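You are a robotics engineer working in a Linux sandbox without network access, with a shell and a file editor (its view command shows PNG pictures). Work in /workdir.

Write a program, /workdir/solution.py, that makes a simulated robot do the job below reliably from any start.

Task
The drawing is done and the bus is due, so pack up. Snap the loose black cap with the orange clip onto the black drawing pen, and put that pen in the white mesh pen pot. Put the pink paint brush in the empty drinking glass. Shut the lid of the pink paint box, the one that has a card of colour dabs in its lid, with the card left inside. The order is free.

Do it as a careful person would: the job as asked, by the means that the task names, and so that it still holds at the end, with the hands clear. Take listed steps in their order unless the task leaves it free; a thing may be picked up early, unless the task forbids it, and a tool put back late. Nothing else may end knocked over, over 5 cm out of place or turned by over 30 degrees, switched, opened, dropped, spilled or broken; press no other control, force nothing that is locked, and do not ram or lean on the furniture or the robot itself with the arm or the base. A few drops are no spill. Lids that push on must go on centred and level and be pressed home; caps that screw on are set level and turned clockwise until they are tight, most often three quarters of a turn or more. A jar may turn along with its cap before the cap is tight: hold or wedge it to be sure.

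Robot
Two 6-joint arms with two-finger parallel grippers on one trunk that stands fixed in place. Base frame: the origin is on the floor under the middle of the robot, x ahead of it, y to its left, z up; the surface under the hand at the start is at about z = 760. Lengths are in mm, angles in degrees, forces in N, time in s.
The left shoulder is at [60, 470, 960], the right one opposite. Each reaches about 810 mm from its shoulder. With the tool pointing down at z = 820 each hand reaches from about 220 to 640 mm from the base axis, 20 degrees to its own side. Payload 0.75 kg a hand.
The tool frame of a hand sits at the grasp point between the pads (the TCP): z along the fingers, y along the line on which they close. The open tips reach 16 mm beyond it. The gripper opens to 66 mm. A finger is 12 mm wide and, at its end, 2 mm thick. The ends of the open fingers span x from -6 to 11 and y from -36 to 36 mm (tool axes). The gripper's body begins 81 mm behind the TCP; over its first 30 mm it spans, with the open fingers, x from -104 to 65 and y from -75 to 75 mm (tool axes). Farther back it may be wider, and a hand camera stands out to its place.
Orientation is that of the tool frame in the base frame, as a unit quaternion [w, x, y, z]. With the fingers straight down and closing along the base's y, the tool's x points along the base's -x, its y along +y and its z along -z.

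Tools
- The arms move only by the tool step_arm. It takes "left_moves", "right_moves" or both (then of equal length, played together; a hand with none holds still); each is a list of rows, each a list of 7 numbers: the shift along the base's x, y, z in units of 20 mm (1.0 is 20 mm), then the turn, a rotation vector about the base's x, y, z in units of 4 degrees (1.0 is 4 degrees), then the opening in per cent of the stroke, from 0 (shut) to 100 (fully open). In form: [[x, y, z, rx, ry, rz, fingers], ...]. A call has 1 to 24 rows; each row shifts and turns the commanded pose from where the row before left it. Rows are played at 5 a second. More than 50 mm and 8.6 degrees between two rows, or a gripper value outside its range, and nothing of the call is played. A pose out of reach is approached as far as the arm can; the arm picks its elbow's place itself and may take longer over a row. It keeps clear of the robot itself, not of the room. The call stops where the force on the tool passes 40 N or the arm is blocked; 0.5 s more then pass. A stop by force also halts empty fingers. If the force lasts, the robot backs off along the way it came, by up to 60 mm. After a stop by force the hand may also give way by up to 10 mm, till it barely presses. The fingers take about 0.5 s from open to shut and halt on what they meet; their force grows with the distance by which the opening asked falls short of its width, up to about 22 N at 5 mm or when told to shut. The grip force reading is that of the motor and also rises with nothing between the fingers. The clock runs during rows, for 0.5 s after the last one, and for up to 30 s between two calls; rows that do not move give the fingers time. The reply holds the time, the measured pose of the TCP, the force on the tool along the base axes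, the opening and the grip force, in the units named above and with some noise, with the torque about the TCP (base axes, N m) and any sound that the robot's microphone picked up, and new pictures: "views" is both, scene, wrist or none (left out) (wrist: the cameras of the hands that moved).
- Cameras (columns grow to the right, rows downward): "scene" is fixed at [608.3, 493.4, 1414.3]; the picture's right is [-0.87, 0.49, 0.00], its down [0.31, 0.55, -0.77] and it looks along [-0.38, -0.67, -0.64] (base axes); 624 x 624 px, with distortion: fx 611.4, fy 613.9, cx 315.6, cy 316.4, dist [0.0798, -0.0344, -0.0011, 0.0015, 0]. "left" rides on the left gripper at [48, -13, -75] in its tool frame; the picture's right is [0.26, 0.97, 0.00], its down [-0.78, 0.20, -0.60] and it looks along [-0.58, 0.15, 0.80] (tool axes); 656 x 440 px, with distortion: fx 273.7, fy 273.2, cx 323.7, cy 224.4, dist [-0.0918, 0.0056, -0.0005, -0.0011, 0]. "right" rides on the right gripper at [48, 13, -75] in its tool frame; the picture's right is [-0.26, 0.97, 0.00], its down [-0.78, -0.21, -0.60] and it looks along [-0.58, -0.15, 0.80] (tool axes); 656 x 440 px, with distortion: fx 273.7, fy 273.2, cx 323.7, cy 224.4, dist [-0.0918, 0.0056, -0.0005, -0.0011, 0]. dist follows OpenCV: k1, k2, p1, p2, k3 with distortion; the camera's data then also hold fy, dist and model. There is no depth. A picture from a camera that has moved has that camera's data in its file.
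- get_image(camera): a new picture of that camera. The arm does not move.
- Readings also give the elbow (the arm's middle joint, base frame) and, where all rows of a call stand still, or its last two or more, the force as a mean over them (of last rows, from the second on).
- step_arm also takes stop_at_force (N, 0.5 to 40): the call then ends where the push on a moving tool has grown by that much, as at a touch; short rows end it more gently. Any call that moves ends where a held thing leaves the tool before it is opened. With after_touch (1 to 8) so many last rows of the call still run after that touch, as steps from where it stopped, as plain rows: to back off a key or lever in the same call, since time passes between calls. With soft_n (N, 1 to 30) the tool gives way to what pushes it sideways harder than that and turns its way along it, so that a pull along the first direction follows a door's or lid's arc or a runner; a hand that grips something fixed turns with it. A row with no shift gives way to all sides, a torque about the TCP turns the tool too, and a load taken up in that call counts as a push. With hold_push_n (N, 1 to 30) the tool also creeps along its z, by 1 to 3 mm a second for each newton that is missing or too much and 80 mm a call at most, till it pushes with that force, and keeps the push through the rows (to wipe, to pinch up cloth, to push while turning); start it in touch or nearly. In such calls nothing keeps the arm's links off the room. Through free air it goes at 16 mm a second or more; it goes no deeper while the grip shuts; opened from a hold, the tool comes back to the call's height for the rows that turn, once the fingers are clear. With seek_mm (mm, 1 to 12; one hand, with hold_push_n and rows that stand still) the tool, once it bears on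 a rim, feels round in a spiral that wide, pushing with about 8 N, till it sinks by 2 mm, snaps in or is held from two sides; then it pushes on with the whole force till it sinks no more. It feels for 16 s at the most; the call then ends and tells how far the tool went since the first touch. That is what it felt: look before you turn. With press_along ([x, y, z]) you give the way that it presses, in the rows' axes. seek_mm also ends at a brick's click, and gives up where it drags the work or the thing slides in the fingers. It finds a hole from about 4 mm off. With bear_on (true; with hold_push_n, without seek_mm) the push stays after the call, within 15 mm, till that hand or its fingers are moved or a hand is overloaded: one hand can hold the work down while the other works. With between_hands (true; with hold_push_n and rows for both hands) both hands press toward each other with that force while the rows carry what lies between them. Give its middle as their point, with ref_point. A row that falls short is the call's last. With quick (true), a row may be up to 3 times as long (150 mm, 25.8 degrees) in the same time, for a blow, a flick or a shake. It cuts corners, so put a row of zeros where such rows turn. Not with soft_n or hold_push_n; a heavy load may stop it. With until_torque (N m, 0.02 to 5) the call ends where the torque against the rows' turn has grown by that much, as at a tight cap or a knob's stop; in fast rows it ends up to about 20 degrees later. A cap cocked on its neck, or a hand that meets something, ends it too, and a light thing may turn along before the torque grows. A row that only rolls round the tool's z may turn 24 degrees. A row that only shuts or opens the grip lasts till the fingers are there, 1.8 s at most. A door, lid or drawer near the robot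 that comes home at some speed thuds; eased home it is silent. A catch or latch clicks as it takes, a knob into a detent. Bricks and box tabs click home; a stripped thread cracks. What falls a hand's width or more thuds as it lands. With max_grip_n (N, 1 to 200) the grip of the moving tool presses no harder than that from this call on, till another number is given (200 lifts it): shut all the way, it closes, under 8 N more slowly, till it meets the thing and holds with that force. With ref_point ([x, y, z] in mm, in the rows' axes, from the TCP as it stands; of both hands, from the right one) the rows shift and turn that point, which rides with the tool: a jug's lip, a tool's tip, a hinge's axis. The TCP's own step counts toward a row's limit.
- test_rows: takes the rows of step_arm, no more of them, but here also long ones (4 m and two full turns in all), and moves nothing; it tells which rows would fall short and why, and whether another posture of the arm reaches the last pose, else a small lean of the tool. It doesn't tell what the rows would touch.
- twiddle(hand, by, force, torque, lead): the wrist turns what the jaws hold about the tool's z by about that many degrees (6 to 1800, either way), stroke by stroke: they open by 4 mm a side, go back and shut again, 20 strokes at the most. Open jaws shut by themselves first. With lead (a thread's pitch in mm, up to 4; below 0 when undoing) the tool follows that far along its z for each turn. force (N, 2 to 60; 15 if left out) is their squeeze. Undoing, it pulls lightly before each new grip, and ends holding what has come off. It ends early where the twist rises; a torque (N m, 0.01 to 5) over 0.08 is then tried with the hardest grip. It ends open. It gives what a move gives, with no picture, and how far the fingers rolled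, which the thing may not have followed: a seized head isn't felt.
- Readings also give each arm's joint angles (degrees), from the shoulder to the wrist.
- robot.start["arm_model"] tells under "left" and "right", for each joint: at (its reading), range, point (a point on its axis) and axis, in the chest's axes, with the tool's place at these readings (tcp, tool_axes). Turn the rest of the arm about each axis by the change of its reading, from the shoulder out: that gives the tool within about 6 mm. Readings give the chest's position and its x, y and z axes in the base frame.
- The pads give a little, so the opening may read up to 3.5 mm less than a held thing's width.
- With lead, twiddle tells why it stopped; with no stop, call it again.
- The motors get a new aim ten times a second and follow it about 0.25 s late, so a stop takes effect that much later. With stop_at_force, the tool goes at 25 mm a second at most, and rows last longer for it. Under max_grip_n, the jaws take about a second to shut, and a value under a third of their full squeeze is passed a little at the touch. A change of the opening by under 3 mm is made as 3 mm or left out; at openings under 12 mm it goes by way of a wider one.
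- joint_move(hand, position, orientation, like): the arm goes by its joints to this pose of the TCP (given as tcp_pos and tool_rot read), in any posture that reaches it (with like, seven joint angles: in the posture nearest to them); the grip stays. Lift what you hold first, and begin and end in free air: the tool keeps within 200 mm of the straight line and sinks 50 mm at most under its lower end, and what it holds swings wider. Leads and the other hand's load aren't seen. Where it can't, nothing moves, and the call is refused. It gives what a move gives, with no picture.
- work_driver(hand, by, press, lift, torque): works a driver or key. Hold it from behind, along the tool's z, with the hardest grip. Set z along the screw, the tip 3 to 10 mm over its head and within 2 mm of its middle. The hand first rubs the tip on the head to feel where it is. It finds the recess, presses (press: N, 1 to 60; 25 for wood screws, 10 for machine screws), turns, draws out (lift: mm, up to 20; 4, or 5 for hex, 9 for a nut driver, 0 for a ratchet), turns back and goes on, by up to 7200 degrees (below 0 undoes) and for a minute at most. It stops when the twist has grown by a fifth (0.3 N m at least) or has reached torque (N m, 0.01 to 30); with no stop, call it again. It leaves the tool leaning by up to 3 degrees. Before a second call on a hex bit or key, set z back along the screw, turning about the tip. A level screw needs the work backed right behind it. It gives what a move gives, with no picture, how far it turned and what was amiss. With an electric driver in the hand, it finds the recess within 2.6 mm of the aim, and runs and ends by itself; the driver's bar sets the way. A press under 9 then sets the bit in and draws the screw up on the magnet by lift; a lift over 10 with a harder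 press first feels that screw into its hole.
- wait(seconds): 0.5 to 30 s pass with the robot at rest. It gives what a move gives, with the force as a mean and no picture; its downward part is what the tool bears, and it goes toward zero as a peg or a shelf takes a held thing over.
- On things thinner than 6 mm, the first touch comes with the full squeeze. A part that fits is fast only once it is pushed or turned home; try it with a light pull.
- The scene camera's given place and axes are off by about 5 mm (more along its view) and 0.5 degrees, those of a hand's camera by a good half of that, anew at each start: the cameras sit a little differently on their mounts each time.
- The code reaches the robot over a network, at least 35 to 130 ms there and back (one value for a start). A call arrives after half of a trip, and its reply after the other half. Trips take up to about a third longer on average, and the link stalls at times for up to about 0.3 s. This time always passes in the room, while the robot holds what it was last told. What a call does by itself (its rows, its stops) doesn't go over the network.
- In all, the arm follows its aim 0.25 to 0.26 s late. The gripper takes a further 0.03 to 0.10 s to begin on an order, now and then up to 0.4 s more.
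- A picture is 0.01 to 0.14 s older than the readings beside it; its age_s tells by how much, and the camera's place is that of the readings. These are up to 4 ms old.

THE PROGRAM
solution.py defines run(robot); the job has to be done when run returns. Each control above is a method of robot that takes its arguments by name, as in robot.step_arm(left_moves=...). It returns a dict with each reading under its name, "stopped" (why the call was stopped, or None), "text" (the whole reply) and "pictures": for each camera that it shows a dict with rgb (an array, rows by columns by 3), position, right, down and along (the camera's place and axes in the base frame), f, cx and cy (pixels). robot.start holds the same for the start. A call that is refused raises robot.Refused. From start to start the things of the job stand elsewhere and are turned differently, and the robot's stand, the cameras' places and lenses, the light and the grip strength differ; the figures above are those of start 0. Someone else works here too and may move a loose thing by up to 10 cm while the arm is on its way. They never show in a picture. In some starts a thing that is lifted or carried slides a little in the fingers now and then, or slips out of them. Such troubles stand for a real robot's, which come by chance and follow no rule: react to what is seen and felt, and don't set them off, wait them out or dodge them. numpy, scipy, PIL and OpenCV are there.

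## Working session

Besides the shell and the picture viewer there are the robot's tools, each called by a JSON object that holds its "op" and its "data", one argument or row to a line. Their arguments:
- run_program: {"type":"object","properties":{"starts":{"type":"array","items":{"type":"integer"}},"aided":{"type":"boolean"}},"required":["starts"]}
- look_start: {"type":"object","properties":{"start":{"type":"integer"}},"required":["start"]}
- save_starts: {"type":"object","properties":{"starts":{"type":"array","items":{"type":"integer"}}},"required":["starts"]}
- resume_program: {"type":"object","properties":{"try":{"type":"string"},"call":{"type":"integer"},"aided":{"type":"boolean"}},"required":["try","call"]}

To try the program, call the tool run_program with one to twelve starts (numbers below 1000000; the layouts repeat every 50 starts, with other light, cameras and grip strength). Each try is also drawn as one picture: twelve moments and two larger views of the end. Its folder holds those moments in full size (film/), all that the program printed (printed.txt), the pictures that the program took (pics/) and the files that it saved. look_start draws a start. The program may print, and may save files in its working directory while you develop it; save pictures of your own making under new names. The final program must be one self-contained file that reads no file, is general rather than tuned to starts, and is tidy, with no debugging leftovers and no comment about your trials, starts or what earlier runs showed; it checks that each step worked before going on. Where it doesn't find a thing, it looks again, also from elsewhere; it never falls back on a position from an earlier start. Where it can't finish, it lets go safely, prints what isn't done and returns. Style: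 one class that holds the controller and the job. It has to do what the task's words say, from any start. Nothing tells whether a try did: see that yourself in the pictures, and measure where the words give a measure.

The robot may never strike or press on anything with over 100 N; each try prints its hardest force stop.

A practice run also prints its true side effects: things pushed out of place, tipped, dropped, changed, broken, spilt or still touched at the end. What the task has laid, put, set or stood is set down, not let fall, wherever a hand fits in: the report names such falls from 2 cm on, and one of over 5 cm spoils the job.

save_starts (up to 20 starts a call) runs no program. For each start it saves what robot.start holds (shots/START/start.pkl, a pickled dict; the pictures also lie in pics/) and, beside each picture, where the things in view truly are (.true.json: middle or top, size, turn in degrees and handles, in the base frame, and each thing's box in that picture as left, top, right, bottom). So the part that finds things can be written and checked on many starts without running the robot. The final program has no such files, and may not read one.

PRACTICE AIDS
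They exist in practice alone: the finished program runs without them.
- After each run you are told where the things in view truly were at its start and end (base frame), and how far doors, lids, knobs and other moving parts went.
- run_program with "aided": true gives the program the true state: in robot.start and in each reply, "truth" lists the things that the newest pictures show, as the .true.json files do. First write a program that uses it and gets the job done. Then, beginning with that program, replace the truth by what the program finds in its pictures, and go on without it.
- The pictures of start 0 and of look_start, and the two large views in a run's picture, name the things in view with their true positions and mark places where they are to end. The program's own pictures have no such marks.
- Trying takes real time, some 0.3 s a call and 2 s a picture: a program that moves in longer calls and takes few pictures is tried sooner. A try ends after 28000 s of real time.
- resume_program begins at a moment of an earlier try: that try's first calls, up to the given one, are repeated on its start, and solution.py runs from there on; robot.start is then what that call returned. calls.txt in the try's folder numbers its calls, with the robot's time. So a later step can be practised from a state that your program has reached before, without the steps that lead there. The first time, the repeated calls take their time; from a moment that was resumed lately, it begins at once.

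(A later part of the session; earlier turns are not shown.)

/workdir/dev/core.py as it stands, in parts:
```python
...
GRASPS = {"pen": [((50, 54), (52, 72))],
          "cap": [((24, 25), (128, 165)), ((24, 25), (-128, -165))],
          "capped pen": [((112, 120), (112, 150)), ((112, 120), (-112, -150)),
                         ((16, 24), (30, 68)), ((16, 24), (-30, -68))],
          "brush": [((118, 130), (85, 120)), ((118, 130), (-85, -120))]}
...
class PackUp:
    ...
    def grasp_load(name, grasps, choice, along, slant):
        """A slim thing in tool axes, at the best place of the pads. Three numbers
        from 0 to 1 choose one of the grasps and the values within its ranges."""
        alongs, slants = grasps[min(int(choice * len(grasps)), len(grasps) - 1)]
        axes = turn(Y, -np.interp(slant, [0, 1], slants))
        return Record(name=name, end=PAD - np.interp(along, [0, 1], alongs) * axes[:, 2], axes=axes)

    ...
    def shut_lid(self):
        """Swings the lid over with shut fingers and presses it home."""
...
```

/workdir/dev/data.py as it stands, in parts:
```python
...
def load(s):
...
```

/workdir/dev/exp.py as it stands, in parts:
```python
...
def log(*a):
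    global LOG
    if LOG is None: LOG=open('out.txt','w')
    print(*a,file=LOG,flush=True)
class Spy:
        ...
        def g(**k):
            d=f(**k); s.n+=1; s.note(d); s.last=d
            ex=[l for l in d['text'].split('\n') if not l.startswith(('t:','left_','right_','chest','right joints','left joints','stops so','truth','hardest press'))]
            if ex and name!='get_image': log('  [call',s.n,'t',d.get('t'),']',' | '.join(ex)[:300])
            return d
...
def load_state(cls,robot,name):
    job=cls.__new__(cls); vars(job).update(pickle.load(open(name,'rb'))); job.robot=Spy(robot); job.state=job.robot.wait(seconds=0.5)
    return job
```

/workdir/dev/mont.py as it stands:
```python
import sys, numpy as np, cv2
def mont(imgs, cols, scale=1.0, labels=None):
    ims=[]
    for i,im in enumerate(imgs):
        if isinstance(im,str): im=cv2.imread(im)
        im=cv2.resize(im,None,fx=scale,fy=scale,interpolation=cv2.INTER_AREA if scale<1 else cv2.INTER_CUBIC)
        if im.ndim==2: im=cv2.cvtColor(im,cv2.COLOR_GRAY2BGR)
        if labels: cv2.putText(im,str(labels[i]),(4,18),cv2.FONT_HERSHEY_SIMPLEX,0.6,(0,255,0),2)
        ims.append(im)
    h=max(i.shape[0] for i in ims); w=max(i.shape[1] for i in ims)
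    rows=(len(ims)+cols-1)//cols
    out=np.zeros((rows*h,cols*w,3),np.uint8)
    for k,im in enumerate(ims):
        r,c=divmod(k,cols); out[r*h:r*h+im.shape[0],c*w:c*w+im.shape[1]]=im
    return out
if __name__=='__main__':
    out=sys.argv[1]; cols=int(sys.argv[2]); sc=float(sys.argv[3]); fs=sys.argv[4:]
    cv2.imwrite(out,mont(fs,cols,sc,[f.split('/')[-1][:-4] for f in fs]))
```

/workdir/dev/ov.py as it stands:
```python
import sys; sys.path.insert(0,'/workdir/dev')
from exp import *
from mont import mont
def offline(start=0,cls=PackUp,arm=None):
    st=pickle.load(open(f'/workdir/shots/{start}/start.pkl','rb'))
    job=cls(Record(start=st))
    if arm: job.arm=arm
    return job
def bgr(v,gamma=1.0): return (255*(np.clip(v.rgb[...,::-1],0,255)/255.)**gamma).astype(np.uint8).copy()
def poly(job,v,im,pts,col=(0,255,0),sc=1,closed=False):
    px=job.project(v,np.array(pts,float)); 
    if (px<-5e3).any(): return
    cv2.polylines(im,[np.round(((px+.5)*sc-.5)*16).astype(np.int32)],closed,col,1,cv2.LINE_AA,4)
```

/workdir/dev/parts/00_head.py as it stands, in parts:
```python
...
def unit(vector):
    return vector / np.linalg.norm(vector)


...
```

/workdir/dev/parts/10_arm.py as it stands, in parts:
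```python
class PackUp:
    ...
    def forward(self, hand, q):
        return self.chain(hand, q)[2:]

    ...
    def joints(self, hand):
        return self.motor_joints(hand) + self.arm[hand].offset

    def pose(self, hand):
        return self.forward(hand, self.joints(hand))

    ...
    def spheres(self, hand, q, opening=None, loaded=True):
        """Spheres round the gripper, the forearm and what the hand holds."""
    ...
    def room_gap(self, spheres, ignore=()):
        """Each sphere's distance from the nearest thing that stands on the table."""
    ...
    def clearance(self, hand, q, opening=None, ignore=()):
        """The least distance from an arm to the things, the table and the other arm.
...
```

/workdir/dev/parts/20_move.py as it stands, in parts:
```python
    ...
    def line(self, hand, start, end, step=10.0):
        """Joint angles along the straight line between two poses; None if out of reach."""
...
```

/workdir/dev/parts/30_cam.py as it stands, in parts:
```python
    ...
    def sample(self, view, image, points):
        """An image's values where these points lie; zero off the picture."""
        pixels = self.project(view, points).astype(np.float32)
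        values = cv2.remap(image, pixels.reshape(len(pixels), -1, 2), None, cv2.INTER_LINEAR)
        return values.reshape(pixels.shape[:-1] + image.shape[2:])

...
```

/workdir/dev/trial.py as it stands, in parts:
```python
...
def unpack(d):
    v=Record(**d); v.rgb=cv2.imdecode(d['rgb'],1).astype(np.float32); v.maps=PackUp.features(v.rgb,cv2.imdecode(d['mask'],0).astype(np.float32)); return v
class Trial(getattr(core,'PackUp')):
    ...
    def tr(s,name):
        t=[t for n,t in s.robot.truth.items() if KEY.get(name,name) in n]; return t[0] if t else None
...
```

View /workdir/view/a.png

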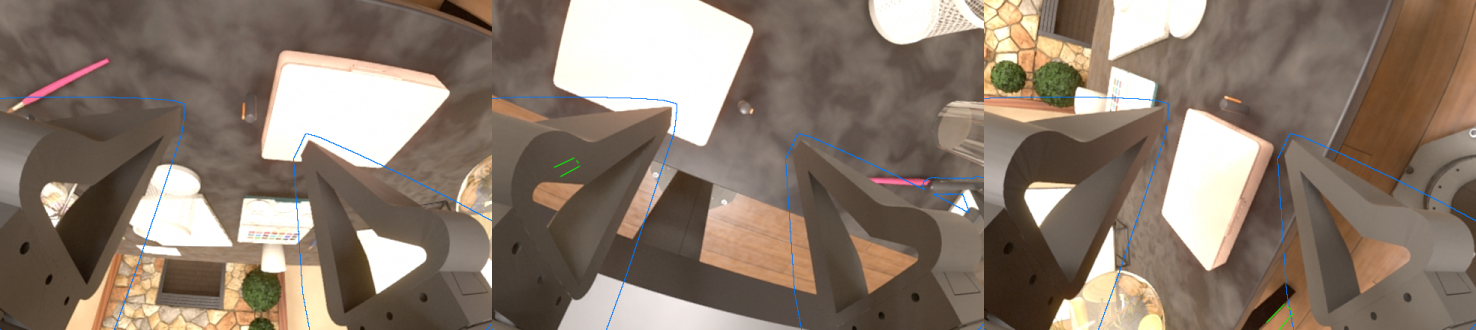

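```bash
cd /workdir; cat > solution.py <<'E'
import sys; sys.path.insert(0,'/workdir/dev')
from trial import *
def run(robot):
    job=load_state(Trial,robot,'/workdir/runs/026_start0/shut_lid.state')
    job.arm['right'].load=job.grasp_load('pen',GRASPS['pen'],0,.3,1); job.arm['right'].opening=0; del job.rods['pen']
    job.robot.get_image(camera='scene'); job.robot.get_image(camera='right')
    q=job.joints('right'); sp=job.spheres('right',q); g=job.room_gap(sp)
    log(q,job.pose('right'),g.min(),g.argmin(),job.tr('glass'),job.tr('pen'),job.joints('left'),job.pose('left')[0])
E
```

```text
(no output)
```

{"op": "resume_program", "data": {
  "try": "026_start0",
  "call": 245,
  "aided": true
}}

```text
start 0: the program ran to its end; ended at 487 s after 3 calls; force stops 0; side effects: glass tipped; glass was pushed out of place; pen is still touched; picture: runs/027_start0/film.png
truly, at the start (base frame, mm): black drawing pen middle [480.0, -103.0, 765.0], turned 0.0 degrees; pen pot middle [560.0, -130.0, 809.0], turned -90.0 degrees; round paint brush middle [390.0, -248.0, 763.0], turned -69.0 degrees; drinking glass middle [484.0, -276.0, 813.0], turned 173.0 degrees; new paint box lid middle [489.0, 80.0, 836.0], turned to 112.7 degrees (shut 0.0, open 185.0); new umber paint pan middle [375.0, 92.0, 775.0], turned -90.0 degrees; new olive paint pan middle [375.0, 74.0, 775.0], turned -90.0 degrees; new sap green paint pan middle [375.0, 111.0, 775.0], turned -90.0 degrees; new sepia paint pan middle [375.0, 55.0, 775.0], turned -90.0 degrees; new sienna paint pan middle [375.0, 130.0, 775.0], turned -90.0 degrees; colour swatch card middle [487.0, 80.0, 834.0], turned -90.0 degrees; new slate paint pan middle [375.0, 37.0, 775.0], turned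 -90.0 degrees; new indigo paint pan middle [396.0, 92.0, 775.0], turned -90.0 degrees; new turquoise paint pan middle [396.0, 74.0, 775.0], turned -90.0 degrees; new black paint pan middle [375.0, 18.0, 775.0], turned -90.0 degrees; new sky blue paint pan middle [396.0, 111.0, 775.0], turned -90.0 degrees
truly, at the end (base frame, mm): black drawing pen middle [387.0, -312.0, 885.0], turned 152.0 degrees; pen pot middle [560.0, -130.0, 809.0], turned -90.0 degrees; round paint brush middle [390.0, -248.0, 763.0], turned -69.0 degrees; drinking glass middle [423.0, -315.0, 803.0], turned 137.0 degrees; new paint box lid middle [397.0, 82.0, 788.0], turned to -0.0 degrees (shut 0.0, open 185.0); desk lamp plug middle [390.0, -410.0, 772.0], turned -90.0 degrees; desk lamp cord middle [340.0, -531.0, 767.0]; rosemary sprig middle [438.0, 444.0, 884.0], turned -91.0 degrees; black pen cap middle [390.0, -21.0, 778.0], turned -90.0 degrees; rosemary sprig middle [441.0, 415.0, 879.0], turned -85.0 degrees; pocket journal middle [676.0, -434.0, 767.0], turned 110.0 degrees; glass water jug middle [459.0, 447.0, 873.0], turned -90.0 degrees; new deep green paint pan middle [393.0, 20.0, 775.0], turned -91.0 degrees; new black paint pan middle [372.0, 20.0, 775.0], turned -91.0 degrees; new violet paint pan middle [413.0, 20.0, 775.0], turned -91.0 degrees; new apricot paint pan middle [434.0, 19.0, 775.0], turned -91.0 degrees
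truly, parts that move: new paint box lid turns from 0 (shut) to 185 (open) degrees: 112.7 at the start, -0 to 112.7 on the way, -0 at the end; desk lamp switch slides from 0 (shut) to 2 (open) mm: -0 at the start, -0 to -0 on the way, -0 at the end; pocket journal cover turns from 0 (shut) to 180 (open) degrees: 180 at the start, 180 to 180 on the way, 180 at the end; top sketchbook page turns from 0 (shut) to 178 (open) degrees: -0 at the start, -0 to -0 on the way, -0 at the end; used paint box lid turns from 0 (shut) to 185 (open) degrees: 183.2 at the start, 183.2 to 183.2 on the way, 183.2 at the end
```

```bash
cd /workdir; d=$(ls -d runs/*_start0 | tail -1); cat $d/out.txt | cut -c1-630; ls $d/pics
```

```text
[ 11.03   1.81 124.24  36.77  47.89  91.72] (array([ 386.32, -315.66,  906.03]), array([[ 0.22,  0.97,  0.1 ],
       [ 0.85, -0.24,  0.48],
       [ 0.49, -0.02, -0.87]])) 65.5346580729113 0 {'name': 'drinking glass', 'centre': [423.0, -315.0, 803.0], 'size': [74.0, 72.0, 105.0], 'yaw': 137.0, 'tilt': 75, 'foot_top_z': [739.0, 866.0]} {'name': 'black drawing pen', 'centre': [387.0, -312.0, 885.0], 'size': [10.0, 10.0, 127.0], 'yaw': 152.0, 'tilt': 35, 'foot_top_z': [829.0, 940.0]} [ 39.09 -22.07 102.29  -0.46  99.58   4.08] [ 247.78  321.36 1110.63]
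288_scene.json
288_scene.png
289_right.json
289_right.png
```

```bash
cd /workdir/dev; cat > t7.py <<'E'
from ov import *
st=pickle.load(open('../runs/026_start0/shut_lid.state','rb')); arm=st['arm']
e=pickle.load(open('../runs/026_start0/v04_find_cap.pkl','rb')); job=offline(0,arm=arm); job.box,job.lane,job.vessels=e['box'],e['lane'],e['vessels']
job.arm['right'].load=job.grasp_load('pen',GRASPS['pen'],0,.3,1); job.arm['right'].opening=0
a=e['views'][10]['q']+arm['right'].offset; b=np.array([11.03,1.81,124.24,36.77,47.89,91.72])
job.arm['left'].aim=np.array([39.09,-22.07,102.29,-0.46,99.58,4.08])
print(e['truth'])
for q in np.linspace(a,b,11):
    sp=job.spheres('right',q); g=job.room_gap(sp); print(np.round(q),np.round(job.forward('right',q)[0]),round(g.min()),g.argmin(),np.round(sp[g.argmin()]),round(job.clearance('right',q)))
E
python3 t7.py
```

```text
{'pen': (array([ 401.67, -337.83,  806.  ]), 115.0, 92), 'cap': (array([389.25, -20.85, 778.  ]), -90.0, 0), 'brush': (array([ 400.47, -186.83,  769.  ]), -88.0, 5), 'capped pen': (array([ 401.67, -337.83,  806.  ]), 115.0, 92), 'pot': (array([ 559.4 , -129.62,  809.  ]), -90.0, 0), 'glass': (array([ 426.6, -283.8,  794. ]), 100.0, 87)}
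[ 59.  30.  78. -33.  47. -67.] [427. -17. 934.] 89 40 [399.  28. 888.   5.] 89
[ 54.  28.  83. -26.  47. -51.] [438. -59. 924.] 92 40 [422.   2. 891.   5.] 92
[ 49.  25.  87. -19.  48. -36.] [443. -99. 916.] 83 0 [ 447. -100.  907.    6.] 83
[ 45.  22.  92. -12.  48. -20.] [ 443. -137.  909.] 68 38 [466. -87. 898.   5.] 68
[40. 19. 97. -5. 48. -4.] [ 440. -171.  904.] 42 40 [ 490. -121.  895.    5.] 42
[ 35.  16. 101.   2.  48.  12.] [ 434. -203.  901.] 42 40 [ 498. -175.  889.    5.] 42
[ 30.  13. 106.   9.  48.  28.] [ 425. -231.  899.] 13 40 [ 494. -229.  880.    5.] 13
[ 25.  10. 110.  16.  48.  44.] [ 416. -256.  899.] -1 40 [ 476. -279.  869.    5.] -1
[ 21.   8. 115.  23.  48.  60.] [ 406. -279.  900.] 12 39 [ 443. -313.  863.    5.] 12
[ 16.   5. 120.  30.  48.  76.] [ 396. -298.  903.] 48 35 [ 403. -316.  877.    5.] 48
[ 11.   2. 124.  37.  48.  92.] [ 386. -316.  906.] 66 0 [ 388. -309.  898.    6.] 66
```

```bash
cd /workdir/dev; cat > t7.py <<'E'
from ov import *
from trial import unpack
job=offline(0); ims=[]
def rect(f,i,key='before',lo=-12,hi=70):
    d=pickle.load(open(f,'rb')); v=unpack(d['views'][i]); r=d[key]; a=r.axes[:,2]; ac=unit(np.cross(a,r.end-v.place))
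    s,t=np.meshgrid(np.arange(lo,hi,0.125),np.arange(-10,10,0.125)); im=job.sample(v,v.rgb,r.end+s[...,None]*a+t[...,None]*ac)
    im=(255*(im[...,::-1]/255)**0.6).astype(np.uint8).copy()
    for k in range(-10,hi,5): x=int((k-lo)*8); cv2.line(im,(x,0),(x,14 if k%10==0 else 7),(0,0,255),1)
    for k in (-5,0,5): cv2.line(im,(0,80+8*k),(14,80+8*k),(0,0,255),1)
    ims.append(im)
import glob
R='../runs/026_start'
rect(R+'16/v07_inspect_pen.pkl',2); rect(R+'2/v07_inspect_pen.pkl',2); rect(glob.glob(R+'5/*inspect_pen.pkl')[0],2)
rect(R+'16/v03_inspect_pen.pkl',0); rect(R+'16/v03_inspect_pen.pkl',1); rect(R+'2/v03_inspect_pen.pkl',0);rect(R+'2/v03_inspect_pen.pkl',1)
rect(R+'16/v02_hover_pen.pkl',0,'rod'); rect(R+'0/v02_hover_pen.pkl',0,'rod'); rect(R+'16/v06_inspect_cap.pkl',1)
cv2.imwrite('../view/a.png',mont(ims,2,1))
E
python3 t7.py
```

```text
(no output)
```

View /workdir/view/a.png

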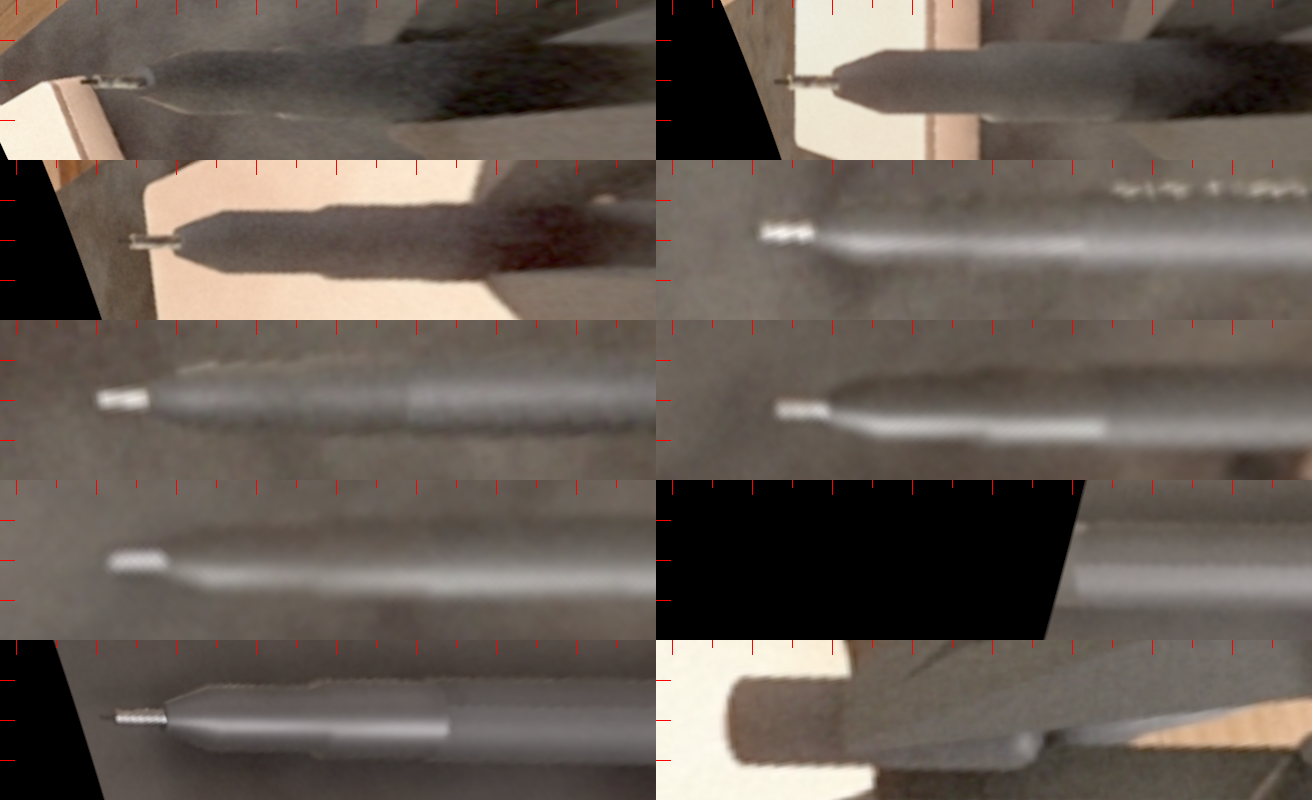

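```bash
cd /workdir; wc -l dev/parts/*.py dev/*.py
```

```text
   140 dev/parts/00_head.py
   221 dev/parts/10_arm.py
   272 dev/parts/20_move.py
   144 dev/parts/30_cam.py
   164 dev/parts/40_box.py
   249 dev/parts/50_find.py
   152 dev/parts/60_hand.py
   166 dev/parts/70_job.py
    36 dev/cal2.py
    39 dev/cal3.py
    18 dev/cal4.py
    14 dev/cal5.py
    52 dev/capx.py
  1508 dev/core.py
    10 dev/crop.py
    23 dev/data.py
    51 dev/dry.py
    45 dev/exp.py
    43 dev/fit.py
    22 dev/fr.py
    40 dev/fr2.py
    18 dev/mont.py
    13 dev/ov.py
    59 dev/pnp.py
    20 dev/show.py
     2 dev/sub.py
    34 dev/t1.py
    26 dev/t2.py
    25 dev/t3.py
    12 dev/t4.py
     9 dev/t5.py
    13 dev/t6.py
    16 dev/t7.py
    90 dev/trial.py
     8 dev/truth.py
    58 dev/xb.py
  3812 total
```

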